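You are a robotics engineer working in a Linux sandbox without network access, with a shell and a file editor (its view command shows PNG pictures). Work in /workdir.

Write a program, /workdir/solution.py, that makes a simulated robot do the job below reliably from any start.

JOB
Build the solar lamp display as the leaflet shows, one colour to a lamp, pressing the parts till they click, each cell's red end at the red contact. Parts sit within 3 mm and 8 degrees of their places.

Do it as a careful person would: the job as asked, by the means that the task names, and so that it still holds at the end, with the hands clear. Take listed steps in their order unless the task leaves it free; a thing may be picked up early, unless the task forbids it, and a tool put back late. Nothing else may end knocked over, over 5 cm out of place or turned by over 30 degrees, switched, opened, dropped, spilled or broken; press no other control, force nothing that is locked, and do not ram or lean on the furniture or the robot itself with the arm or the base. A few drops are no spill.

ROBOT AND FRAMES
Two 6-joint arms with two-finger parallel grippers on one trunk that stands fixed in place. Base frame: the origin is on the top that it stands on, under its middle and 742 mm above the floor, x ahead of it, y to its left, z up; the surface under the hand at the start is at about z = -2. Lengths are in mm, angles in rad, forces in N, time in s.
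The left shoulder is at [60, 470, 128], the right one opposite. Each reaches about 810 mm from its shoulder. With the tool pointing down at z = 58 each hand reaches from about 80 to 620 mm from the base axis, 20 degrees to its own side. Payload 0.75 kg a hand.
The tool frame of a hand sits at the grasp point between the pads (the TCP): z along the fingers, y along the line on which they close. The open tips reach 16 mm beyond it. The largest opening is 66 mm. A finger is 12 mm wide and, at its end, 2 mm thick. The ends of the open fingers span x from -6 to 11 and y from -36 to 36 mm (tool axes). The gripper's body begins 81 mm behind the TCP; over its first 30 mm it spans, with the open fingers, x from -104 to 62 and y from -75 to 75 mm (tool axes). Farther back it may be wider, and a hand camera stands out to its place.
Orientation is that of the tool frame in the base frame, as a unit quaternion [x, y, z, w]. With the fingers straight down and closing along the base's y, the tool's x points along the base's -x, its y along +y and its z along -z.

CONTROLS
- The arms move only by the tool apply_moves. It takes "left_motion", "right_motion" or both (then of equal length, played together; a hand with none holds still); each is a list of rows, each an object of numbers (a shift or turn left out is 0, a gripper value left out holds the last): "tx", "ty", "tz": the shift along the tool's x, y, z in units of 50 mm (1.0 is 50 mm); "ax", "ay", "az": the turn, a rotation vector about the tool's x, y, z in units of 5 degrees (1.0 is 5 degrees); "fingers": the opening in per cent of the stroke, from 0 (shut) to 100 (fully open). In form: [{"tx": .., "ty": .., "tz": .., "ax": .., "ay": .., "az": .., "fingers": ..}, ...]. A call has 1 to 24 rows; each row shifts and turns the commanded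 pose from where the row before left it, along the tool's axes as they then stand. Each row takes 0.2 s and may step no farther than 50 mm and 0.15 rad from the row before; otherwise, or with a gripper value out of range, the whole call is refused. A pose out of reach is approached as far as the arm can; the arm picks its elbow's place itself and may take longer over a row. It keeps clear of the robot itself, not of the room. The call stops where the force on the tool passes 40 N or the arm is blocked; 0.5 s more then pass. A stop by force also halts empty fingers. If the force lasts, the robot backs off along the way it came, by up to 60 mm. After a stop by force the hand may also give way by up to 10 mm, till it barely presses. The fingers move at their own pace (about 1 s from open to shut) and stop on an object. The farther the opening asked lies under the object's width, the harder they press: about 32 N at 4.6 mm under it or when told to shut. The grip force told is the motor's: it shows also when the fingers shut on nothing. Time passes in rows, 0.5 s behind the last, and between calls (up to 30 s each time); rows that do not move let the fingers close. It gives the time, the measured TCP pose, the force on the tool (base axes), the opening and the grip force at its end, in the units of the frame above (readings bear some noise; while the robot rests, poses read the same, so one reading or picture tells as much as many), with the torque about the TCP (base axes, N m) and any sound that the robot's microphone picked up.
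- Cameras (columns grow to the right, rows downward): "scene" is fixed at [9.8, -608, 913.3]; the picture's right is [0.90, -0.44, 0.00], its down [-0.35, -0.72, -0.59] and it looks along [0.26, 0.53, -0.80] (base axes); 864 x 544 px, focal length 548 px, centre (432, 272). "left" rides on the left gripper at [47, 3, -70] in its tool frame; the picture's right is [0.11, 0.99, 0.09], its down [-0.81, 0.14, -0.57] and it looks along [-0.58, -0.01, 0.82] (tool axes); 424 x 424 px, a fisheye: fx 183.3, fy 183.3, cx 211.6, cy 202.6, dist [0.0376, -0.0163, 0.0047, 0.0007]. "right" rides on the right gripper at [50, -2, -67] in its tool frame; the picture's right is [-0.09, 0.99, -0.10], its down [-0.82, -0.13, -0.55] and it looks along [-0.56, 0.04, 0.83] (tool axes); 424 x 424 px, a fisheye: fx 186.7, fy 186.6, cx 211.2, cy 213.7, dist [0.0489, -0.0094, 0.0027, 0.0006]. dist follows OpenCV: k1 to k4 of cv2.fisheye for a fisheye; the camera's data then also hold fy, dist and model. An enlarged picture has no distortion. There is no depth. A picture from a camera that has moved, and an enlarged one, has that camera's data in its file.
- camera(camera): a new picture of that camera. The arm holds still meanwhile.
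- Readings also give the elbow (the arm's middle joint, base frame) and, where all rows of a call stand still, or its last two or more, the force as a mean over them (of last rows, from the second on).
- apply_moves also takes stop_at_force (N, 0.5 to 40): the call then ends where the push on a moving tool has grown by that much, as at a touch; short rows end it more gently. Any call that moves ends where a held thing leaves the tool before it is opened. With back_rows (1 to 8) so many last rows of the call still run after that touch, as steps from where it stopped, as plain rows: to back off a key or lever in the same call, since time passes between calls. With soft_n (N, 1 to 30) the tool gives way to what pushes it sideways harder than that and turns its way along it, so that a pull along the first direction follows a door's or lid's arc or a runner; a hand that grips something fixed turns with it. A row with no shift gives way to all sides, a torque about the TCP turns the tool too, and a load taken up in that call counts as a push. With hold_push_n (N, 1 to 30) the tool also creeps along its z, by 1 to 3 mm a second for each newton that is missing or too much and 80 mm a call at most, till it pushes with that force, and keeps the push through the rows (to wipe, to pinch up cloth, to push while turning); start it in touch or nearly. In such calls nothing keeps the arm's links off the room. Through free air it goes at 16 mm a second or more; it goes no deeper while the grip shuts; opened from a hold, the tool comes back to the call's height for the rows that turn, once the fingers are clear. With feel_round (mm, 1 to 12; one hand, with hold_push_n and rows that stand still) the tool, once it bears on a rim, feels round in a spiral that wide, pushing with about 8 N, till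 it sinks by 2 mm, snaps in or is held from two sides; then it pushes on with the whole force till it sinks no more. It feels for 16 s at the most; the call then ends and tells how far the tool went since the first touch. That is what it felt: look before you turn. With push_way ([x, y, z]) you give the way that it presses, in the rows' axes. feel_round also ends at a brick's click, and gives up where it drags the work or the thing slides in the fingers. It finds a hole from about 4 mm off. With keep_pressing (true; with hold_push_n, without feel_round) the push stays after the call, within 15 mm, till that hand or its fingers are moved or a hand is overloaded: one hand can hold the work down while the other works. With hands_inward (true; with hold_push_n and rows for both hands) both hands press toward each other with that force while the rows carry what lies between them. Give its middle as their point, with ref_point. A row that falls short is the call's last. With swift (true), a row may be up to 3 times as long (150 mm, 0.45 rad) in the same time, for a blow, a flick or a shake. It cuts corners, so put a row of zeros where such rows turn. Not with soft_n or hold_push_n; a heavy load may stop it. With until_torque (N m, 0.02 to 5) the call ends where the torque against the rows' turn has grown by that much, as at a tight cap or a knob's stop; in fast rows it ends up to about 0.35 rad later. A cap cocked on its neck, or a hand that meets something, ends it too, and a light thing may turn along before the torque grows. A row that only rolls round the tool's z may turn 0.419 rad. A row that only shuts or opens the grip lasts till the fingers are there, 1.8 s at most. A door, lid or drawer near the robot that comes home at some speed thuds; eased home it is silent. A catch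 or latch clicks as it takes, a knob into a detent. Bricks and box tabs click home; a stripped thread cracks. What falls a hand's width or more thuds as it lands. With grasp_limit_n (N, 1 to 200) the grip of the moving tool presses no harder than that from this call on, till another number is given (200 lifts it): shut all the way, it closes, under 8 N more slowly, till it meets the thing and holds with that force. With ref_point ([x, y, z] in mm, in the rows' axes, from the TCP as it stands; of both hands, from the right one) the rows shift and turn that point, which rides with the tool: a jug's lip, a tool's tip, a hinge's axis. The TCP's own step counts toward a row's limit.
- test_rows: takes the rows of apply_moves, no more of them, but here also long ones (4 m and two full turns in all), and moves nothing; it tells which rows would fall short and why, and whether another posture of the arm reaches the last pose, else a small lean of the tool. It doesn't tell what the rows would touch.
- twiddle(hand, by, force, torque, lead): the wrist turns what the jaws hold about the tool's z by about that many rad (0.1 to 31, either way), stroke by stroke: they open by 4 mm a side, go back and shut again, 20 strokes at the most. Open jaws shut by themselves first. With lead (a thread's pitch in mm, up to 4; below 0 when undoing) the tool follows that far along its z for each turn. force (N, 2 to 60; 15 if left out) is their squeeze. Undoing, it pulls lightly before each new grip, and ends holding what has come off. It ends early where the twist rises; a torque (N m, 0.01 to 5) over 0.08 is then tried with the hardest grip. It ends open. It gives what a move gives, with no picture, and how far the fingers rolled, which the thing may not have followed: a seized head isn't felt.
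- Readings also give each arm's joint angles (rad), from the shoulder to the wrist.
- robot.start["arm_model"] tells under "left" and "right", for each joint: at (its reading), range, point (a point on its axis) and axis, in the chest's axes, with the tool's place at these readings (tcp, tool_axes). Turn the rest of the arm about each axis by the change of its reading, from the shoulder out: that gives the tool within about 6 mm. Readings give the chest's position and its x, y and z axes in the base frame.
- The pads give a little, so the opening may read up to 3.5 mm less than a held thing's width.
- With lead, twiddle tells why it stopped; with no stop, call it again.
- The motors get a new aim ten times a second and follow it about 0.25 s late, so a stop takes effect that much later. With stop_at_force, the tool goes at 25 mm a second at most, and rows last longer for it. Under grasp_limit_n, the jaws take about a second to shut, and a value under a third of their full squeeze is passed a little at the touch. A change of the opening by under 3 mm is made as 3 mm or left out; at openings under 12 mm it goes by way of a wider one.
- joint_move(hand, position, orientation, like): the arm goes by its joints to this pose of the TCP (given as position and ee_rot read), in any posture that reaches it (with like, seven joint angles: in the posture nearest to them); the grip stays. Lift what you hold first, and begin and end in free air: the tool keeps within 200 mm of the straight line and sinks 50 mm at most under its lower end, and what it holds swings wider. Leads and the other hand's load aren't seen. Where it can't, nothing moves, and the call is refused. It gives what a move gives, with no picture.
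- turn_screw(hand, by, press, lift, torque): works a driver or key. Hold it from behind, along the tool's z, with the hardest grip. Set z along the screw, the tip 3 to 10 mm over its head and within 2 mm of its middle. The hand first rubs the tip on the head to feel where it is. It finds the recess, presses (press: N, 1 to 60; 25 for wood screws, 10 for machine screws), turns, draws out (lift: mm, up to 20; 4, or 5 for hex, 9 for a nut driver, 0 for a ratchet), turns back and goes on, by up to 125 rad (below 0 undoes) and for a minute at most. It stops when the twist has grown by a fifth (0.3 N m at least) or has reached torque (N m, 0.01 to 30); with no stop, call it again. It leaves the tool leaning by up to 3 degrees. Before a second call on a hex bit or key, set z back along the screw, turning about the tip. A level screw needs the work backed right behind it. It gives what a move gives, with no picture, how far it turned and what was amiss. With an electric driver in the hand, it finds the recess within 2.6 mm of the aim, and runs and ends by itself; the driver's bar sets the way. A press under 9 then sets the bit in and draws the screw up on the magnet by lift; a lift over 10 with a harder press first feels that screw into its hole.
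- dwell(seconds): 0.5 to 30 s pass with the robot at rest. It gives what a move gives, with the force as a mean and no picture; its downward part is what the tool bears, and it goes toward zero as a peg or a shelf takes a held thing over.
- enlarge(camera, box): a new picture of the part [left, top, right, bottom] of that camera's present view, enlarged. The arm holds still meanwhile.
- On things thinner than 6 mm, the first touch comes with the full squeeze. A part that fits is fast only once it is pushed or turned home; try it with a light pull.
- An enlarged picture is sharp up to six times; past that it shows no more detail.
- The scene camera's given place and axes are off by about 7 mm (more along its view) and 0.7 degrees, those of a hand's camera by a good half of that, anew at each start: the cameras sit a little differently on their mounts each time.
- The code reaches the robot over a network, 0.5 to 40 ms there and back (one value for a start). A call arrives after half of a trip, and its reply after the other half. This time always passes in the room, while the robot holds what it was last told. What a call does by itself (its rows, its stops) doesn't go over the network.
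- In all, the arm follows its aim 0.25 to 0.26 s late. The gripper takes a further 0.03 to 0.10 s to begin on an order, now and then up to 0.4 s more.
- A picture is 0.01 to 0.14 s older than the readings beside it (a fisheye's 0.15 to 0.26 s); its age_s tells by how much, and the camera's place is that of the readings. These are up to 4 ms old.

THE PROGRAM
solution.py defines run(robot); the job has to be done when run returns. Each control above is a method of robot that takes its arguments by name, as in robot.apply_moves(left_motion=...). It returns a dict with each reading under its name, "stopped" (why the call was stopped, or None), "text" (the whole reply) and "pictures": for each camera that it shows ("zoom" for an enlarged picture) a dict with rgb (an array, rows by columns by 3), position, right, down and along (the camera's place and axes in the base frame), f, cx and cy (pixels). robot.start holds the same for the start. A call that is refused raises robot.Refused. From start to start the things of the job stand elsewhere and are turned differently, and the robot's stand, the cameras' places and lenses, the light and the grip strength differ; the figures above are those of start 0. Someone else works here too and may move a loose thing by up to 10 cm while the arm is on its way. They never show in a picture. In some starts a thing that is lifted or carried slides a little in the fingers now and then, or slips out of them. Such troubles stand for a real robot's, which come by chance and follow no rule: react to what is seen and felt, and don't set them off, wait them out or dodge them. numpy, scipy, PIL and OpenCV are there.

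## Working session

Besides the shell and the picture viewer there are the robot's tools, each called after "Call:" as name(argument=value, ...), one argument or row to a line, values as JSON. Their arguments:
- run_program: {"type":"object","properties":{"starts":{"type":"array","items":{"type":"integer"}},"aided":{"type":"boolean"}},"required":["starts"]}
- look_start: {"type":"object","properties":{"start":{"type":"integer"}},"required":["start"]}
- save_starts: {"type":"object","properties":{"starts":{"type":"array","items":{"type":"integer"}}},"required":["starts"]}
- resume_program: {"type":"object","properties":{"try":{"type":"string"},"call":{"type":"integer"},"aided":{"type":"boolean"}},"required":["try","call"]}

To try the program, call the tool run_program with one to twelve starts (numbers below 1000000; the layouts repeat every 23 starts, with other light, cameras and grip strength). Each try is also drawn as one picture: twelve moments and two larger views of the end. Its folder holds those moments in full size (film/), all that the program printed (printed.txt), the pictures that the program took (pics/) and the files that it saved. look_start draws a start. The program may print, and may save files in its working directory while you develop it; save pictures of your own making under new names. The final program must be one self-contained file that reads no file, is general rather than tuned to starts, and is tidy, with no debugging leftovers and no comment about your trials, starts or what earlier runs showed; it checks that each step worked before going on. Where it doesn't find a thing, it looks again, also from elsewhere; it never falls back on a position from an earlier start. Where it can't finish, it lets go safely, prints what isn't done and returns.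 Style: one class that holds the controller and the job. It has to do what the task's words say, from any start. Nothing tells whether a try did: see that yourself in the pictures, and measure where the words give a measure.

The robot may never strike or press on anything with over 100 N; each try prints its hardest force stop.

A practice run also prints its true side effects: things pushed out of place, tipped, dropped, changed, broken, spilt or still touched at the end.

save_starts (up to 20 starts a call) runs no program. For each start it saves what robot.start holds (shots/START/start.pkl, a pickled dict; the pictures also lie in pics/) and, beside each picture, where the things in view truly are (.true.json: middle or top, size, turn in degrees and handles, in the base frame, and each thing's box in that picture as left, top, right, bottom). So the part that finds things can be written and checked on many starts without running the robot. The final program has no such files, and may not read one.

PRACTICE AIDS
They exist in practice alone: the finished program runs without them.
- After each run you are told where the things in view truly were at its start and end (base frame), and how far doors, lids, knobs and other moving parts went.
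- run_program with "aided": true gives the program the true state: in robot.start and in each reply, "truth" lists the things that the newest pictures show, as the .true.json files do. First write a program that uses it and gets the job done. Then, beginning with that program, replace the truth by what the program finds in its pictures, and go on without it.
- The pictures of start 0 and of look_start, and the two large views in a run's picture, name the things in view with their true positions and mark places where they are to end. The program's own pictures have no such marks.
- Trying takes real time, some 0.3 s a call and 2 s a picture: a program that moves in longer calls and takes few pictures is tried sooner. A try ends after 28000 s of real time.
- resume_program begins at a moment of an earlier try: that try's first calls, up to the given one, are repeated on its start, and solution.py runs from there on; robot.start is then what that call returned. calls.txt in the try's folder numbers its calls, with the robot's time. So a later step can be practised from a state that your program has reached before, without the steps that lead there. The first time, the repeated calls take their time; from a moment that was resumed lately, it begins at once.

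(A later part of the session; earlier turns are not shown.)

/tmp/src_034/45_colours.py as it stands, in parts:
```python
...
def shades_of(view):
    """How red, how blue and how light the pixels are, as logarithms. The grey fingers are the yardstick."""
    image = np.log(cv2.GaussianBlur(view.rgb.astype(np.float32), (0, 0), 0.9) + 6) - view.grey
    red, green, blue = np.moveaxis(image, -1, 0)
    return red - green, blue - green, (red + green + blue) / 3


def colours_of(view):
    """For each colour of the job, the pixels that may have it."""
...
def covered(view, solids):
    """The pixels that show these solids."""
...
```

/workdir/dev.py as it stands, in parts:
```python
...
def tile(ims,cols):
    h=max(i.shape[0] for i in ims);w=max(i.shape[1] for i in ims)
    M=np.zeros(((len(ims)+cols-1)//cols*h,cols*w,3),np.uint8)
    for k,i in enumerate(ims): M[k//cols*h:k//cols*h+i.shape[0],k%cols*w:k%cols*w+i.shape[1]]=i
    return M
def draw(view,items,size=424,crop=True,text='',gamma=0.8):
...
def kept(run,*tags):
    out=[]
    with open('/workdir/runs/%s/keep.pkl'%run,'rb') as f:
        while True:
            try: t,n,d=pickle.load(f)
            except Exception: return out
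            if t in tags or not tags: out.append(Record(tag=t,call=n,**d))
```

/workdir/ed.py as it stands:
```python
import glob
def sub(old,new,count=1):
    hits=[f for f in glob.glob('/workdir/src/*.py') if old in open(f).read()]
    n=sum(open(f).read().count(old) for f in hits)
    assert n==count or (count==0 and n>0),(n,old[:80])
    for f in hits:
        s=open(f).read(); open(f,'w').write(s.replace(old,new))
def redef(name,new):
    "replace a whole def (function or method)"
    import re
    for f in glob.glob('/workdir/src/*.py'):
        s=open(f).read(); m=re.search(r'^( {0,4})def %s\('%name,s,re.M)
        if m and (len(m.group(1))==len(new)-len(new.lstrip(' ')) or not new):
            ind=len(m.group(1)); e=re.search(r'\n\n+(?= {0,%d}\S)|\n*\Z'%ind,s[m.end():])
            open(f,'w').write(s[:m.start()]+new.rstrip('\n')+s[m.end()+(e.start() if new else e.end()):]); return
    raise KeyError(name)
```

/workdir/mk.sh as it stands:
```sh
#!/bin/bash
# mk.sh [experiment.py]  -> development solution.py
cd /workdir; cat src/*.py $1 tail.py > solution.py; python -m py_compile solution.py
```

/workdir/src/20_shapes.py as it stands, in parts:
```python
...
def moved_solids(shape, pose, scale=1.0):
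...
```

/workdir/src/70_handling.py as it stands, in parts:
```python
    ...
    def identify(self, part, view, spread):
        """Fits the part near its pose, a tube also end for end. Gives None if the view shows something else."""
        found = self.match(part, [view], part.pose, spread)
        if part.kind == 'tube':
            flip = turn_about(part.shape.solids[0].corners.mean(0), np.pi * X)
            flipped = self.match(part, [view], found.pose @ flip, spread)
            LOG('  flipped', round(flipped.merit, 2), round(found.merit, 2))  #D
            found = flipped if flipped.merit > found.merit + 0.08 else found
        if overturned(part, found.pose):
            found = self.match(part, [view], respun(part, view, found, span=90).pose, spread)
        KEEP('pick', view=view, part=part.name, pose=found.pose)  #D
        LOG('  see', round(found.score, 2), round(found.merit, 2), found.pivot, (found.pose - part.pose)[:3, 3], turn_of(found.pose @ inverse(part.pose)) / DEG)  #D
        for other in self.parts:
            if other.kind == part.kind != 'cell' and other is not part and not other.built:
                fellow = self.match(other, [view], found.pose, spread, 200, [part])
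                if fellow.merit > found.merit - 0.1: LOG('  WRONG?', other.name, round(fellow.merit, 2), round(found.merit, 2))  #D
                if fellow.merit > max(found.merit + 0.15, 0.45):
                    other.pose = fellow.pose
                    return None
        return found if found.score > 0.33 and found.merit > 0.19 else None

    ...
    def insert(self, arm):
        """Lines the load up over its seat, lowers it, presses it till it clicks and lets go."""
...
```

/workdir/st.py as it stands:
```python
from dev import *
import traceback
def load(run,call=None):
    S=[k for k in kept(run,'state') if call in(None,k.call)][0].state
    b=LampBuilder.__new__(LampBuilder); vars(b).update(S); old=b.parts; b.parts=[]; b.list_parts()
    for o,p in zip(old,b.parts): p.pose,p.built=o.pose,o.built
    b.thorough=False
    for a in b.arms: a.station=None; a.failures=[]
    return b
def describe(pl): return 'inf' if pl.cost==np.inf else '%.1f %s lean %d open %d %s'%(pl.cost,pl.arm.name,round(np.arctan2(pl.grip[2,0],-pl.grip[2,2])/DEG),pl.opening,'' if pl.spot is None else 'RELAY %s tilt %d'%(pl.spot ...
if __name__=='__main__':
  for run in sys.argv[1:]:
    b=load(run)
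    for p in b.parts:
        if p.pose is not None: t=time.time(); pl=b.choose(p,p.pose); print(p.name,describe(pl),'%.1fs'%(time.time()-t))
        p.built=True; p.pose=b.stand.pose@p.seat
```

```bash
cd /workdir && export OPENBLAS_NUM_THREADS=1; sed -n 1,47p src/45_colours.py; cat > /tmp/n8.py <<'E'
import sys; sys.path.insert(0,'/workdir')
from st import *
run='034_start47'; b=load(run); P={p.name:p for p in b.parts}; ims=[]
for k in kept(run,'pick','held','after'):
    if k.part in('orange lid','orange head'):
        v=k.view; m=covered(v,moved_solids(P[k.part].shape,k.pose))&v.usable; w,g,l=shades_of(v); m&=w>0.5
        print(k.tag,k.call,k.part,np.median(v.rgb[m],0),np.percentile(w[m],(15,50,85)),np.percentile(g[m],(15,50,85)),np.median(l[m]).round(2),colours_of(v)['orange'][m].mean().round(2))
        if k.call in(776,808,839): ims.append(draw(v,[],260,False,str(k.call),1))
print(v.grey); cv2.imwrite('v/vw.png',tile(ims,3))
E
python /tmp/n8.py | awk 'NR%2'
```

```text
# ---------------------------------------------------------------- colours

def shades_of(view):
    """How red, how blue and how light the pixels are, as logarithms. The grey fingers are the yardstick."""
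    image = np.log(cv2.GaussianBlur(view.rgb.astype(np.float32), (0, 0), 0.9) + 6) - view.grey
    red, green, blue = np.moveaxis(image, -1, 0)
    return red - green, blue - green, (red + green + blue) / 3


def colours_of(view):
    """For each colour of the job, the pixels that may have it."""
    if view.colours is not None:
        return view.colours
    warm, cool, light = shades_of(view)
    bluish = (cool - warm > 0.11) & (cool > -0.12) & (warm < -0.04) & (light > 0.4)
    tint, level = (np.median(x[bluish]) for x in (cool - warm, light)) if bluish.mean() > 0.1 else (0.25, 1.0)
    light, tint = light - level, (cool - warm) / tint
    plain = (cool > -0.18) & (warm < 0.15) & (cool - warm > -0.22)
    grey = plain & (tint < 0.5)
    yellow = ndimage.binary_opening((warm > -0.12) & (cool < -0.35 - 2 * np.maximum(warm, 0)))
    lettering = view.focal[0] / 45
    view.colours = {
        'orange': (warm > 0.38) & (cool < -0.3 * warm),
        'red': (warm > 0.4) & (cool > -0.4 * warm) | (warm > 0.8),
        'green': (warm < -0.15) & (cool < -0.17),
        'yellow': ~grown(~grown(yellow, lettering), lettering),
        'wood': (warm > 0.06) & (warm < 0.38) & (cool < -0.2),
        'white': grey & (light > -0.35),
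        'black': grey & (light < -0.15) | plain & (light < -0.7),
        'dark': plain & (light < -0.7),
        'glass': plain & (light > 0.1) & (tint < 0.75),
        'table': bluish & ~grey}
    return view.colours


def patches(mask, least=1):
    """The pixels of the mask's connected patches, the largest first."""
    labels = cv2.connectedComponents(cv2.morphologyEx(mask.astype(np.uint8), cv2.MORPH_OPEN, np.ones((3, 3))))[1]
    sizes = np.bincount(labels.ravel())
    return [np.argwhere(labels == label)[:, ::-1] for label in np.argsort(-sizes) if label and sizes[label] >= least]


def lie_of(places):
    """The middle of places on a level, and the heading and length of their long side."""
    middle, sides, angle = cv2.minAreaRect(places[:, :2].astype(np.float32))
    return np.r_[middle, places[0, 2]], (angle + 90 * (sides[1] > sides[0])) * DEG, max(sides)

pick 518 orange head [155.  82.  58.] [0.59 0.61 0.65] [-0.34 -0.31 -0.25] 0.75 0.95
held 529 orange head [124.  68.  48.] [0.52 0.59 0.67] [-0.36 -0.25 -0.18] 0.57 0.9
after 550 orange head [166.  94.  72.] [0.55 0.57 0.62] [-0.31 -0.26 -0.22] 0.88 0.95
pick 790 orange lid [193. 107.  91.] [0.53 0.57 0.6 ] [-0.18 -0.15 -0.11] 1.04 0.13
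pick 808 orange lid [163.  88.  73.] [0.53 0.59 0.62] [-0.18 -0.15 -0.1 ] 0.86 0.11
pick 827 orange lid [152.  81.  66.] [0.56 0.6  0.64] [-0.2  -0.17 -0.12] 0.79 0.23
pick 843 orange lid [174.  89.  69.] [0.61 0.65 0.68] [-0.24 -0.21 -0.17] 0.87 0.78
after 865 orange lid [171.  90.  73.] [0.6  0.63 0.65] [-0.21 -0.19 -0.17] 0.88 0.57
```

View /workdir/v/vw.png

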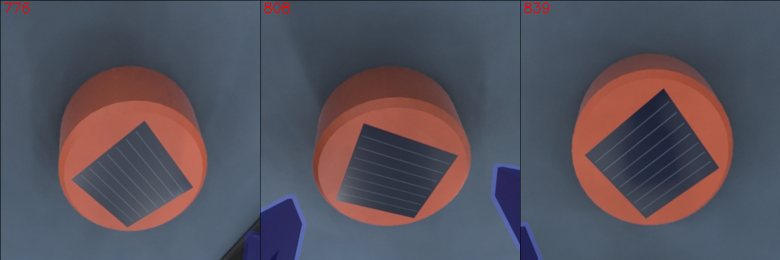

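```bash
cd /workdir && cat > /tmp/n9.py <<'E'
import glob,re,sys,collections,numpy as np
R=collections.defaultdict(list); DN=[]
for d in sorted(glob.glob('runs/0*')):
    if d[5:8]<sys.argv[1]: continue
    try: L=open(d+'/log.txt').read().split('\n')
    except: continue
    name=None; dropped=False
    for i,l in enumerate(L):
        w=l.split()
        if ' cost ' in l: dropped&=name==w[2]+' '+w[3]; name=w[2]+' '+w[3]
        if 'DROP' in l: dropped=True
        if len(w)>3 and not dropped and name:
            n='cell' if 'cell' in name else name
            if w[2]=='see' and float(w[3])>0.33 and not w[4].startswith('['): R[n,'score'].append((float(w[3]),d[5:8]+'_'+d[14:])); R[n,'like'].append((round(float(w[4])/float(w[3]),2),d[5:8]+'_'+d[14:]))
            if w[2] in('held','after'): R[n,w[2]].append((float(w[3]),d[5:8]+'_'+d[14:]))
            if w[2]=='down' and ' gap ' in L[i+1]:
                f=lambda s:np.linalg.norm([float(x) for x in re.findall(r'\[([^\]]*)\]',s)[0].split()])
                DN.append((f(l),f(L[i+1])))
for n in sorted({k[0] for k in R}): print('%-13s'%n,*['%s %.2f min %.2f(%s)'%(t,np.median([x for x,_ in R[n,t]]),*min(R[n,t])) for t in('score','like','held','after')])
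DN=np.array(DN)
for a,z in((0,1),(1,1.8),(1.8,2.4),(2.4,3),(3,5)): m=(DN[:,0]>a)&(DN[:,0]<=z); print(a,z,m.sum(),np.percentile(DN[m,1],(50,90)).round(1))
E
python /tmp/n9.py 032
```

```text
black head    score 0.63 min 0.53(033_29) like 0.92 min 0.87(032_8) held 0.61 min 0.48(032_8) after 0.68 min 0.58(034_31)
black lens    score 0.69 min 0.49(034_31) like 0.68 min 0.41(034_32) held 0.55 min 0.44(033_30) after 0.66 min 0.57(033_28)
black lid     score 0.76 min 0.63(033_30) like 0.90 min 0.72(034_34) held 0.76 min 0.61(034_48) after 0.67 min 0.60(033_29)
black spike   score 0.72 min 0.58(033_28) like 0.94 min 0.91(033_29) held 0.73 min 0.66(033_27) after 0.80 min 0.69(033_27)
black tube    score 0.69 min 0.48(033_29) like 0.86 min 0.67(034_47) held 0.74 min 0.68(032_23) after 0.71 min 0.60(033_30)
cell          score 0.67 min 0.56(033_29) like 0.94 min 0.88(033_29) held 0.68 min 0.55(033_29) after 0.71 min 0.57(034_32)
orange head   score 0.66 min 0.57(033_30) like 0.92 min 0.44(034_32) held 0.62 min 0.51(034_48) after 0.68 min 0.61(034_31)
orange lens   score 0.65 min 0.48(034_31) like 0.80 min 0.49(032_24) held 0.55 min 0.45(034_48) after 0.63 min 0.56(033_30)
orange lid    score 0.87 min 0.76(033_30) like 0.85 min 0.09(034_47) held 0.84 min 0.75(034_48) after 0.78 min 0.69(034_31)
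orange spike  score 0.80 min 0.74(032_23) like 0.93 min 0.83(034_31) held 0.76 min 0.49(034_34) after 0.83 min 0.77(033_29)
orange tube   score 0.81 min 0.73(034_48) like 0.95 min 0.85(034_47) held 0.74 min 0.66(033_29) after 0.71 min 0.62(033_29)
price sign    score 0.71 min 0.57(034_33) like 0.75 min 0.58(034_33) held 0.77 min 0.60(033_30) after 0.76 min 0.68(033_29)
white head    score 0.69 min 0.64(033_30) like 0.90 min 0.78(034_33) held 0.56 min 0.49(034_48) after 0.67 min 0.57(033_30)
white lens    score 0.66 min 0.58(034_31) like 0.91 min 0.53(034_34) held 0.56 min 0.38(033_30) after 0.64 min 0.56(034_31)
white lid     score 0.90 min 0.85(033_30) like 1.00 min 0.98(034_33) held 0.81 min 0.76(034_31) after 0.81 min 0.75(034_31)
white spike   score 0.86 min 0.77(033_30) like 0.99 min 0.87(034_31) held 0.71 min 0.62(033_28) after 0.88 min 0.82(032_23)
white tube    score 0.88 min 0.85(032_23) like 1.00 min 0.93(033_28) held 0.69 min 0.60(033_27) after 0.70 min 0.61(033_28)
0 1 113 [0.9 1.7]
1 1.8 109 [1.5 2.4]
1.8 2.4 25 [1. 2.]
2.4 3 13 [1.1 1.9]
3 5 2 [1.7 2.4]
```

```bash
cd /workdir && python - <<'E'
import sys; sys.path.insert(0,'/workdir')
from ed import *
sub("'orange': (warm > 0.38) & (cool < -0.3 * warm),","'orange': (warm > np.where(cool > -0.2, 0.3, 0.38)) & (cool < -0.02),")
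sub("return found if found.score > 0.33 and found.merit > 0.19 else None","return found if found.score > (0.33 if found.merit > 0.19 else 0.7) else None")
E
./mk.sh && echo ok; for r in runs/00* runs/01* runs/02[0-3]* runs/02[6-9]*; do rm -rf $r/pics $r/keep.pkl; done; du -sh runs
```

```text
ok
14G	runs
```

Call:
run_program(
  starts=[46,52,99,92,56,50],
  aided=true,
)

```text
start 46: the program ran to its end; ended at 78 s after 43 calls; force stops 3, the hardest at 40 N; side effects: none; picture: runs/038_start46/film.png
truly, at the start (base frame, mm): lamp display stand middle [273.0, 41.0, 28.0], turned -91.0 degrees; price sign middle [303.0, 313.0, 53.0], turned -2.0 degrees; black lamp spike middle [391.0, 90.0, 9.0], turned -46.0 degrees; black lamp tube middle [328.0, 384.0, 59.0], turned -12.0 degrees; black lamp lens middle [531.0, -300.0, 28.0], turned 98.0 degrees; black lamp head middle [493.0, -377.0, 13.0], turned -159.0 degrees; rechargeable cell middle [204.0, 454.0, 14.0], turned 94.0 degrees; black lamp lid middle [285.0, -464.0, 10.0], turned 173.0 degrees; white lamp spike middle [411.0, 493.0, 10.0], turned -56.0 degrees; white lamp tube middle [452.0, 270.0, 10.0], turned 50.0 degrees; white lamp lens middle [381.0, 3.0, 28.0], turned -98.0 degrees; white lamp head middle [28.0, -330.0, 13.0], turned 35.0 degrees; rechargeable cell middle [233.0, 326.0, 14.0], turned -36.0 degrees; white lamp lid middle [381.0, -222.0, 10.0], turned -132.0 degrees; orange lamp spike middle [196.0, 355.0, 16.0], turned -83.0 degrees; orange lamp tube middle [369.0, 200.0, 10.0], turned -84.0 degrees
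truly, at the end (base frame, mm): lamp display stand middle [273.0, 41.0, 28.0], turned -91.0 degrees; price sign middle [303.0, 313.0, 53.0], turned -2.0 degrees; black lamp spike middle [391.0, 90.0, 9.0], turned -46.0 degrees; black lamp tube middle [328.0, 384.0, 59.0], turned -12.0 degrees; black lamp lens middle [531.0, -300.0, 28.0], turned 98.0 degrees; black lamp head middle [493.0, -377.0, 13.0], turned -159.0 degrees; rechargeable cell middle [204.0, 454.0, 14.0], turned 94.0 degrees; black lamp lid middle [285.0, -464.0, 10.0], turned 173.0 degrees; white lamp spike middle [411.0, 493.0, 10.0], turned -56.0 degrees; white lamp tube middle [452.0, 270.0, 10.0], turned 50.0 degrees; white lamp lens middle [381.0, 3.0, 28.0], turned -98.0 degrees; white lamp head middle [28.0, -330.0, 13.0], turned 35.0 degrees; rechargeable cell middle [233.0, 326.0, 14.0], turned -36.0 degrees; white lamp lid middle [381.0, -222.0, 10.0], turned -132.0 degrees; orange lamp spike middle [196.0, 355.0, 16.0], turned -83.0 degrees; orange lamp tube middle [369.0, 200.0, 10.0], turned -84.0 degrees
Trying again: the right arm was stopped on its way.
Trying again: the right arm was stopped on its way.
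Stopping: the right arm was stopped on its way.
Not done: the whole display.

start 52: the program ran to its end; ended at 1409 s after 978 calls; force stops 0; side effects: none; picture: runs/038_start52/film.png
truly, at the start (base frame, mm): lamp display stand middle [378.0, -86.0, 26.0], turned 61.0 degrees; price sign middle [388.0, 160.0, 50.0], turned 1.0 degrees; black lamp spike middle [320.0, 149.0, 14.0], turned -37.0 degrees; black lamp tube middle [406.0, 203.0, 56.0], turned 75.0 degrees; black lamp lens middle [582.0, -538.0, 26.0], turned -124.0 degrees; black lamp head middle [124.0, -324.0, 11.0], turned 38.0 degrees; rechargeable cell middle [216.0, 475.0, 4.0], turned -177.0 degrees; black lamp lid middle [412.0, -547.0, 8.0], turned 111.0 degrees; white lamp spike middle [191.0, -14.0, 6.0], turned 57.0 degrees; white lamp tube middle [84.0, 247.0, 8.0], turned -131.0 degrees; white lamp lens middle [461.0, -284.0, 26.0], turned 106.0 degrees; white lamp head middle [244.0, -337.0, 11.0], turned -62.0 degrees; rechargeable cell middle [306.0, 264.0, 12.0], turned 9.0 degrees; white lamp lid middle [327.0, -400.0, 8.0], turned -89.0 degrees; orange lamp spike middle [488.0, 308.0, 7.0], turned -176.0 degrees; orange lamp tube middle [149.0, 102.0, 8.0], turned 101.0 degrees
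truly, at the end (base frame, mm): lamp display stand middle [378.0, -86.0, 26.0], turned 61.0 degrees; price sign middle [446.0, 33.0, 71.0], turned -119.0 degrees; black lamp lens middle [316.0, -197.0, 179.0], turned -74.0 degrees; black lamp head middle [316.0, -197.0, 216.0], turned 60.0 degrees; black lamp lid middle [316.0, -197.0, 227.0], turned -119.0 degrees; white lamp tube middle [361.0, -117.0, 104.0], turned 151.0 degrees; white lamp lens middle [361.0, -117.0, 161.0], turned 141.0 degrees; white lamp head middle [361.0, -117.0, 198.0], turned 61.0 degrees; white lamp lid middle [361.0, -117.0, 208.0], turned 61.0 degrees; orange lamp spike middle [406.0, -38.0, 46.0], turned 152.0 degrees; orange lamp tube middle [406.0, -38.0, 94.0], turned 13.0 degrees; orange lamp lens middle [406.0, -38.0, 142.0], turned -89.0 degrees; orange lamp head middle [406.0, -38.0, 179.0], turned 61.0 degrees; orange lamp lid middle [406.0, -38.0, 190.0], turned 61.0 degrees
Trying again: the orange tube is not where it was.
Trying again: the price sign is not where it was.
The display is built.

start 99: the program ran to its end; ended at 1321 s after 934 calls; force stops 0; side effects: none; picture: runs/038_start99/film.png
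truly, at the start (base frame, mm): lamp display stand middle [310.0, -24.0, 24.0], turned 1.0 degrees; price sign middle [319.0, 179.0, 48.0], turned 1.0 degrees; black lamp spike middle [305.0, 96.0, 5.0], turned -177.0 degrees; black lamp tube middle [364.0, 209.0, 53.0], turned 24.0 degrees; black lamp lens middle [479.0, -329.0, 24.0], turned 123.0 degrees; black lamp head middle [333.0, -542.0, 10.0], turned -149.0 degrees; rechargeable cell middle [236.0, 331.0, 10.0], turned -113.0 degrees; black lamp lid middle [187.0, -201.0, 7.0], turned 11.0 degrees; white lamp spike middle [408.0, 155.0, 5.0], turned 3.0 degrees; white lamp tube middle [110.0, 258.0, 6.0], turned 84.0 degrees; white lamp lens middle [382.0, -307.0, 24.0], turned 57.0 degrees; white lamp head middle [602.0, -321.0, 10.0], turned -157.0 degrees; rechargeable cell middle [168.0, 250.0, 2.0], turned -68.0 degrees; white lamp lid middle [370.0, -227.0, 7.0], turned 116.0 degrees; orange lamp spike middle [444.0, 294.0, 5.0], turned 155.0 degrees; orange lamp tube middle [489.0, 141.0, 6.0], turned 93.0 degrees
truly, at the end (base frame, mm): lamp display stand middle [310.0, -24.0, 24.0], turned 1.0 degrees; price sign middle [447.0, -21.0, 69.0], turned 1.0 degrees; black lamp tube middle [184.0, -25.0, 110.0], turned 64.0 degrees; black lamp lens middle [184.0, -25.0, 176.0], turned 164.0 degrees; black lamp head middle [184.0, -25.0, 213.0], turned 1.0 degrees; black lamp lid middle [184.0, -25.0, 223.0], turned -180.0 degrees; white lamp spike middle [275.0, -24.0, 44.0], turned 119.0 degrees; white lamp tube middle [275.0, -24.0, 101.0], turned -133.0 degrees; white lamp lens middle [275.0, -24.0, 158.0], turned 126.0 degrees; white lamp head middle [275.0, -24.0, 195.0], turned 1.0 degrees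; white lamp lid middle [275.0, -24.0, 205.0], turned 1.0 degrees; orange lamp spike middle [366.0, -23.0, 44.0], turned 169.0 degrees; orange lamp tube middle [366.0, -23.0, 92.0], turned 165.0 degrees; orange lamp lens middle [366.0, -23.0, 140.0], turned -33.0 degrees; orange lamp head middle [366.0, -23.0, 177.0], turned 0.0 degrees; orange lamp lid middle [366.0, -23.0, 187.0], turned 1.0 degrees
Trying again: the white tube is not where it was.
Trying again: the black cell has slid in the fingers.
The display is built.

start 92: the program ran to its end; ended at 1510 s after 1039 calls; force stops 0; side effects: none; picture: runs/038_start92/film.png
truly, at the start (base frame, mm): lamp display stand middle [273.0, 41.0, 28.0], turned -91.0 degrees; price sign middle [303.0, 313.0, 53.0], turned -2.0 degrees; black lamp spike middle [391.0, 90.0, 9.0], turned -46.0 degrees; black lamp tube middle [328.0, 384.0, 59.0], turned -12.0 degrees; black lamp lens middle [530.0, -300.0, 28.0], turned 98.0 degrees; black lamp head middle [493.0, -377.0, 13.0], turned -159.0 degrees; rechargeable cell middle [204.0, 454.0, 14.0], turned 94.0 degrees; black lamp lid middle [285.0, -464.0, 10.0], turned 173.0 degrees; white lamp spike middle [411.0, 493.0, 10.0], turned -56.0 degrees; white lamp tube middle [452.0, 270.0, 10.0], turned 50.0 degrees; white lamp lens middle [381.0, 3.0, 28.0], turned -98.0 degrees; white lamp head middle [28.0, -330.0, 13.0], turned 35.0 degrees; rechargeable cell middle [233.0, 326.0, 14.0], turned -36.0 degrees; white lamp lid middle [380.0, -222.0, 10.0], turned -132.0 degrees; orange lamp spike middle [196.0, 355.0, 16.0], turned -83.0 degrees; orange lamp tube middle [369.0, 200.0, 10.0], turned -84.0 degrees
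truly, at the end (base frame, mm): lamp display stand middle [273.0, 41.0, 28.0], turned -91.0 degrees; price sign middle [272.0, -99.0, 74.0], turned 89.0 degrees; black lamp tube middle [274.0, 171.0, 117.0], turned -37.0 degrees; black lamp lens middle [274.0, 171.0, 185.0], turned -163.0 degrees; black lamp head middle [274.0, 171.0, 223.0], turned -90.0 degrees; rechargeable cell middle [274.0, 171.0, 233.0], turned -91.0 degrees; black lamp lid middle [274.0, 171.0, 233.0], turned 89.0 degrees; white lamp tube middle [273.0, 77.0, 108.0], turned 29.0 degrees; white lamp lens middle [273.0, 77.0, 166.0], turned -108.0 degrees; white lamp head middle [273.0, 77.0, 204.0], turned -91.0 degrees; white lamp lid middle [273.0, 77.0, 215.0], turned 90.0 degrees; orange lamp spike middle [272.0, -16.0, 48.0], turned -115.0 degrees; orange lamp tube middle [272.0, -16.0, 98.0], turned -179.0 degrees; orange lamp lens middle [272.0, -16.0, 148.0], turned 177.0 degrees; orange lamp head middle [272.0, -16.0, 185.0], turned -88.0 degrees; rechargeable cell middle [273.0, 77.0, 214.0], turned -90.0 degrees
Trying again: the orange lens is not where it was.
Trying again: the price sign did not go into its seat.
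The display is built.

start 56: the program ran to its end; ended at 1791 s after 1279 calls; force stops 0; side effects: none; picture: runs/038_start56/film.png
truly, at the start (base frame, mm): lamp display stand middle [318.0, 67.0, 25.0], turned -89.0 degrees; price sign middle [382.0, 333.0, 47.0], turned -4.0 degrees; black lamp spike middle [295.0, 582.0, 7.0], turned -24.0 degrees; black lamp tube middle [423.0, 385.0, 52.0], turned -94.0 degrees; black lamp lens middle [599.0, -228.0, 25.0], turned -8.0 degrees; black lamp head middle [322.0, -415.0, 12.0], turned -143.0 degrees; rechargeable cell middle [373.0, 597.0, 5.0], turned -61.0 degrees; black lamp lid middle [277.0, -227.0, 9.0], turned -135.0 degrees; white lamp spike middle [483.0, 411.0, 9.0], turned 80.0 degrees; white lamp tube middle [563.0, 245.0, 8.0], turned -101.0 degrees; white lamp lens middle [481.0, -403.0, 25.0], turned 142.0 degrees; white lamp head middle [435.0, 139.0, 12.0], turned 80.0 degrees; rechargeable cell middle [410.0, 440.0, 12.0], turned 58.0 degrees; white lamp lid middle [97.0, -256.0, 9.0], turned 177.0 degrees; orange lamp spike middle [477.0, 264.0, 7.0], turned -35.0 degrees; orange lamp tube middle [201.0, 223.0, 8.0], turned 75.0 degrees
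truly, at the end (base frame, mm): lamp display stand middle [318.0, 67.0, 25.0], turned -89.0 degrees; price sign middle [320.0, -58.0, 66.0], turned -90.0 degrees; black lamp spike middle [316.0, 182.0, 43.0], turned -117.0 degrees; black lamp tube middle [316.0, 182.0, 104.0], turned -130.0 degrees; black lamp lens middle [316.0, 182.0, 164.0], turned 57.0 degrees; black lamp head middle [316.0, 182.0, 198.0], turned -89.0 degrees; black lamp lid middle [316.0, 182.0, 208.0], turned -89.0 degrees; white lamp spike middle [317.0, 99.0, 43.0], turned -12.0 degrees; white lamp tube middle [317.0, 99.0, 96.0], turned -148.0 degrees; white lamp lens middle [317.0, 99.0, 148.0], turned 157.0 degrees; white lamp head middle [317.0, 99.0, 181.0], turned -89.0 degrees; rechargeable cell middle [316.0, 182.0, 208.0], turned -89.0 degrees; white lamp lid middle [317.0, 99.0, 191.0], turned -89.0 degrees; orange lamp spike middle [319.0, 16.0, 43.0], turned 177.0 degrees; orange lamp tube middle [319.0, 16.0, 87.0], turned 45.0 degrees; orange lamp lens middle [319.0, 16.0, 131.0], turned -65.0 degrees
Trying again: the orange lens is not where it was.
Trying again: the black lens did not go into its seat.
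Trying again: the black cell cannot be taken as it seems to lie.
Trying again: the price sign did not go into its seat.
Trying again: the price sign did not go into its seat.
Trying again: the price sign did not go into its seat.
Trying again: the price sign did not go into its seat.
Trying again: the price sign did not go into its seat.
Trying again: the price sign did not go into its seat.
Trying again: the price sign did not go into its seat.
The display is built.

start 50: the program ran to its end; ended at 1436 s after 1003 calls; force stops 0; side effects: none; picture: runs/038_start50/film.png
truly, at the start (base frame, mm): lamp display stand middle [319.0, 8.0, 25.0], turned -88.0 degrees; price sign middle [368.0, 246.0, 49.0], turned 0.0 degrees; black lamp spike middle [473.0, 198.0, 5.0], turned -93.0 degrees; black lamp tube middle [408.0, 302.0, 54.0], turned 145.0 degrees; black lamp lens middle [132.0, -219.0, 25.0], turned -145.0 degrees; black lamp head middle [517.0, -165.0, 10.0], turned 158.0 degrees; rechargeable cell middle [114.0, 322.0, 3.0], turned 17.0 degrees; black lamp lid middle [288.0, -466.0, 7.0], turned 10.0 degrees; white lamp spike middle [474.0, 298.0, 5.0], turned 65.0 degrees; white lamp tube middle [405.0, 492.0, 7.0], turned -50.0 degrees; white lamp lens middle [322.0, -283.0, 25.0], turned -31.0 degrees; white lamp head middle [135.0, -320.0, 10.0], turned 132.0 degrees; rechargeable cell middle [67.0, 248.0, 3.0], turned -115.0 degrees; white lamp lid middle [420.0, -529.0, 7.0], turned -94.0 degrees; orange lamp spike middle [282.0, 482.0, 5.0], turned 8.0 degrees; orange lamp tube middle [455.0, 99.0, 7.0], turned -131.0 degrees
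truly, at the end (base frame, mm): lamp display stand middle [319.0, 8.0, 25.0], turned -88.0 degrees; price sign middle [325.0, -128.0, 69.0], turned -88.0 degrees; black lamp tube middle [314.0, 134.0, 111.0], turned 131.0 degrees; black lamp lens middle [314.0, 134.0, 177.0], turned 93.0 degrees; black lamp head middle [314.0, 134.0, 213.0], turned -88.0 degrees; rechargeable cell middle [318.0, 43.0, 205.0], turned -88.0 degrees; black lamp lid middle [314.0, 134.0, 224.0], turned -87.0 degrees; white lamp tube middle [318.0, 43.0, 102.0], turned -177.0 degrees; white lamp lens middle [318.0, 43.0, 158.0], turned 101.0 degrees; white lamp head middle [318.0, 43.0, 195.0], turned -88.0 degrees; rechargeable cell middle [322.0, -47.0, 188.0], turned -88.0 degrees; white lamp lid middle [318.0, 43.0, 206.0], turned 92.0 degrees; orange lamp spike middle [322.0, -47.0, 44.0], turned -162.0 degrees; orange lamp tube middle [322.0, -47.0, 93.0], turned -177.0 degrees; orange lamp lens middle [322.0, -47.0, 140.0], turned 164.0 degrees; orange lamp head middle [322.0, -47.0, 177.0], turned -88.0 degrees
Trying again: the orange lens did not go into its seat.
Trying again: the orange head is not where it was.
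The display is built.
```

```bash
cd /workdir && ls runs | tail -12 && cat runs/038_start46/log.txt | cut -c1-260 | head -60 && cat runs/038_start46/calls.txt | cut -c1-200 | head -60
```

```text
034_start33
034_start34
034_start46
034_start47
034_start48
034_start49
038_start46
038_start50
038_start52
038_start56
038_start92
038_start99
   5.5 #2   UNLOCK right [ 98.3  35.4  93.5   0.5 160.   97.5] [ 98.3  68.2  34.6   0.3 199.6  97.2]
  11.8 #5 mount right 0.88 [ 0.8 -0.2  3. ] [ 0.1 -0.1  0.1]
  13.1 #8   UNLOCK right [ 97.6   4.3  93.5  13.3 160.  259.9] [ 97.9  37.5  35.5  12.5 204.1 263.1]
  17.5 #11 stand 0.7 [268.1  21.3   5.2] -88.4 [0.8 0. ]
  19.1 #12   UNLOCK right [ 99.    4.3  93.5  13.  160.  261.4] [ 98.6  38.6  33.7  13.4 205.3 264.4]
  23.9 #13    says: stopped in row 18 (right hand): the arm was blocked; the commanded pose is now the measured one
  23.9 #13 STOPPED right stopped in row 18 (right hand): the arm was blocked; the commanded pose is now the measured one
  23.9 #13 TROUBLE the right arm was stopped on its way
  25.8 #14   UNLOCK right [133.4  21.5  93.5 -26.1 160.  237.6] [133.5  55.4  33.5 -27.7 199.  230.7]
  30.9 #17 mount right 0.89 [-0.  -0.   0.1] [ 0.1 -0.   0. ]
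  32.2 #20   UNLOCK right [ 99.3   4.3  93.5  11.2 160.  259.5] [ 99.1  37.3  35.3  11.2 204.6 262.1]
  37.5 #23 stand 0.69 [266.8  28.7  -3.8] -88.3 [ 0.6 -0.1]
  39.0 #24   UNLOCK right [ 98.    4.3  93.5  14.1 160.  260.1] [ 98.1  37.8  34.6  13.4 204.9 264. ]
  43.9 #25    says: stopped in row 18 (right hand): the arm was blocked; the commanded pose is now the measured one
  43.9 #25 STOPPED right stopped in row 18 (right hand): the arm was blocked; the commanded pose is now the measured one
  43.9 #25 TROUBLE the right arm was stopped on its way
  45.7 #26   UNLOCK right [133.1  21.1  93.5 -26.  160.  238.7] [132.9  54.1  35.2 -26.9 197.8 231.5]
  50.7 #29 mount right 0.89 [-0.  0.  0.] [ 0. -0.  0.]
  52.0 #32   UNLOCK right [ 98.4   4.3  93.5  12.4 160.  260.1] [ 98.3  37.1  35.5  12.7 204.5 263. ]
  56.7 #35 stand 0.69 [266.5  32.4  -1. ] -88.4 [ 0.7 -0.1]
  58.3 #36   UNLOCK right [ 97.2   4.3  93.5  10.9 160.  259.5] [ 97.   37.1  34.2  11.7 200.6 262.7]
  63.1 #37    says: stopped in row 18 (right hand): the arm was blocked; the commanded pose is now the measured one
  63.1 #37 STOPPED right stopped in row 18 (right hand): the arm was blocked; the commanded pose is now the measured one
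  63.1 #37 STOPPING Traceback (most recent call last):
  File "solution.py", line 1958, in work
    self.survey()
    ~~~~~~~~~~~^^
  File "solution.py", line 1950, in survey
    self.persist(step)
    ~~~~~~~~~~~~^^^^^^
  File "solution.py", line 1945, in persist
    return step()
  File "solution.py", line 1214, in calibrate
    self.face(carry(self.stand.pose, (along, 0, STAND_TOP)), distance, lean * DEG, [arm], earlier)
    ~~~~~~~~~^^^^^^^^^^^^^^^^^^^^^^^^^^^^^^^^^^^^^^^^^^^^^^^^^^^^^^^^^^^^^^^^^^^^^^^^^^^^^^^^^^^^^
  File "solution.py", line 1161, in face
    self.travel(arm, posture)
    ~~~~~~~~~~~^^^^^^^^^^^^^^
  File "solution.py", line 1101, in travel
    raise RuntimeError('the %s arm was stopped on its way' % arm.name)
RuntimeError: the right arm was stopped on its way

  64.9 #38   UNLOCK right [130.9  18.2  93.5 -24.4 160.  241. ] [130.8  50.8  36.4 -25.6 196.8 234.1]
  70.7 #39    says: stopped in row 24 (right hand): the force on the tool passed its limit at 40 N (the readings are from after the stop); the commanded pose is now the measured one
  70.7 #39 STOPPED right stopped in row 24 (right hand): the force on the tool passed its limit at 40 N (the readings are from after the stop); the commanded pose is now the measured one
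  72.3 #40   UNLOCK right [ 21.6   4.3  93.5 -18.1 160.   99.3] [ 21.8  42.7  30.2 -19.6 205.1  96.7]
  74.4 #41    says: stopped in row 8 (right hand): the force on the tool passed its limit at 40 N (the readings are from after the stop); the commanded pose is now the measured one
  74.4 #41 STOPPED right stopped in row 8 (right hand): the force on the tool passed its limit at 40 N (the readings are from after the stop); the commanded pose is now the measured one
  76.0 #42   UNLOCK right [ 14.7   4.3  93.5 -18.9 160.   85.8] [ 14.8  41.5  30.1 -20.2 203.1  80.6]
  77.8 #43    says: stopped in row 7 (right hand): the force on the tool passed its limit at 40 N (the readings are from after the stop); the commanded pose is now the measured one
  77.8 #43 STOPPED right stopped in row 7 (right hand): the force on the tool passed its limit at 40 N (the readings are from after the stop); the commanded pose is now the measured one
  77.8 #43 real 48 cpu 6
1 4.0 s apply_moves
2 5.5 s joint_move
3 10.7 s apply_moves
4 11.8 s dwell
5 11.8 s enlarge
6 12.1 s enlarge
7 12.1 s camera
8 13.1 s joint_move
9 16.5 s apply_moves
10 17.5 s dwell
11 17.6 s camera
12 19.1 s joint_move
13 23.9 s apply_moves
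14 25.8 s joint_move
15 29.9 s apply_moves
16 30.9 s dwell
17 30.9 s enlarge
18 31.2 s enlarge
19 31.2 s camera
20 32.2 s joint_move
21 36.5 s apply_moves
22 37.5 s dwell
23 37.5 s camera
24 39.0 s joint_move
25 43.9 s apply_moves
26 45.7 s joint_move
27 49.7 s apply_moves
28 50.7 s dwell
29 50.7 s enlarge
30 51.0 s enlarge
31 51.0 s camera
32 52.0 s joint_move
33 55.6 s apply_moves
34 56.7 s dwell
35 56.7 s camera
36 58.3 s joint_move
37 63.1 s apply_moves
38 64.9 s joint_move
39 70.7 s apply_moves
40 72.3 s joint_move
41 74.4 s apply_moves
42 76.0 s joint_move
43 77.8 s apply_moves
```

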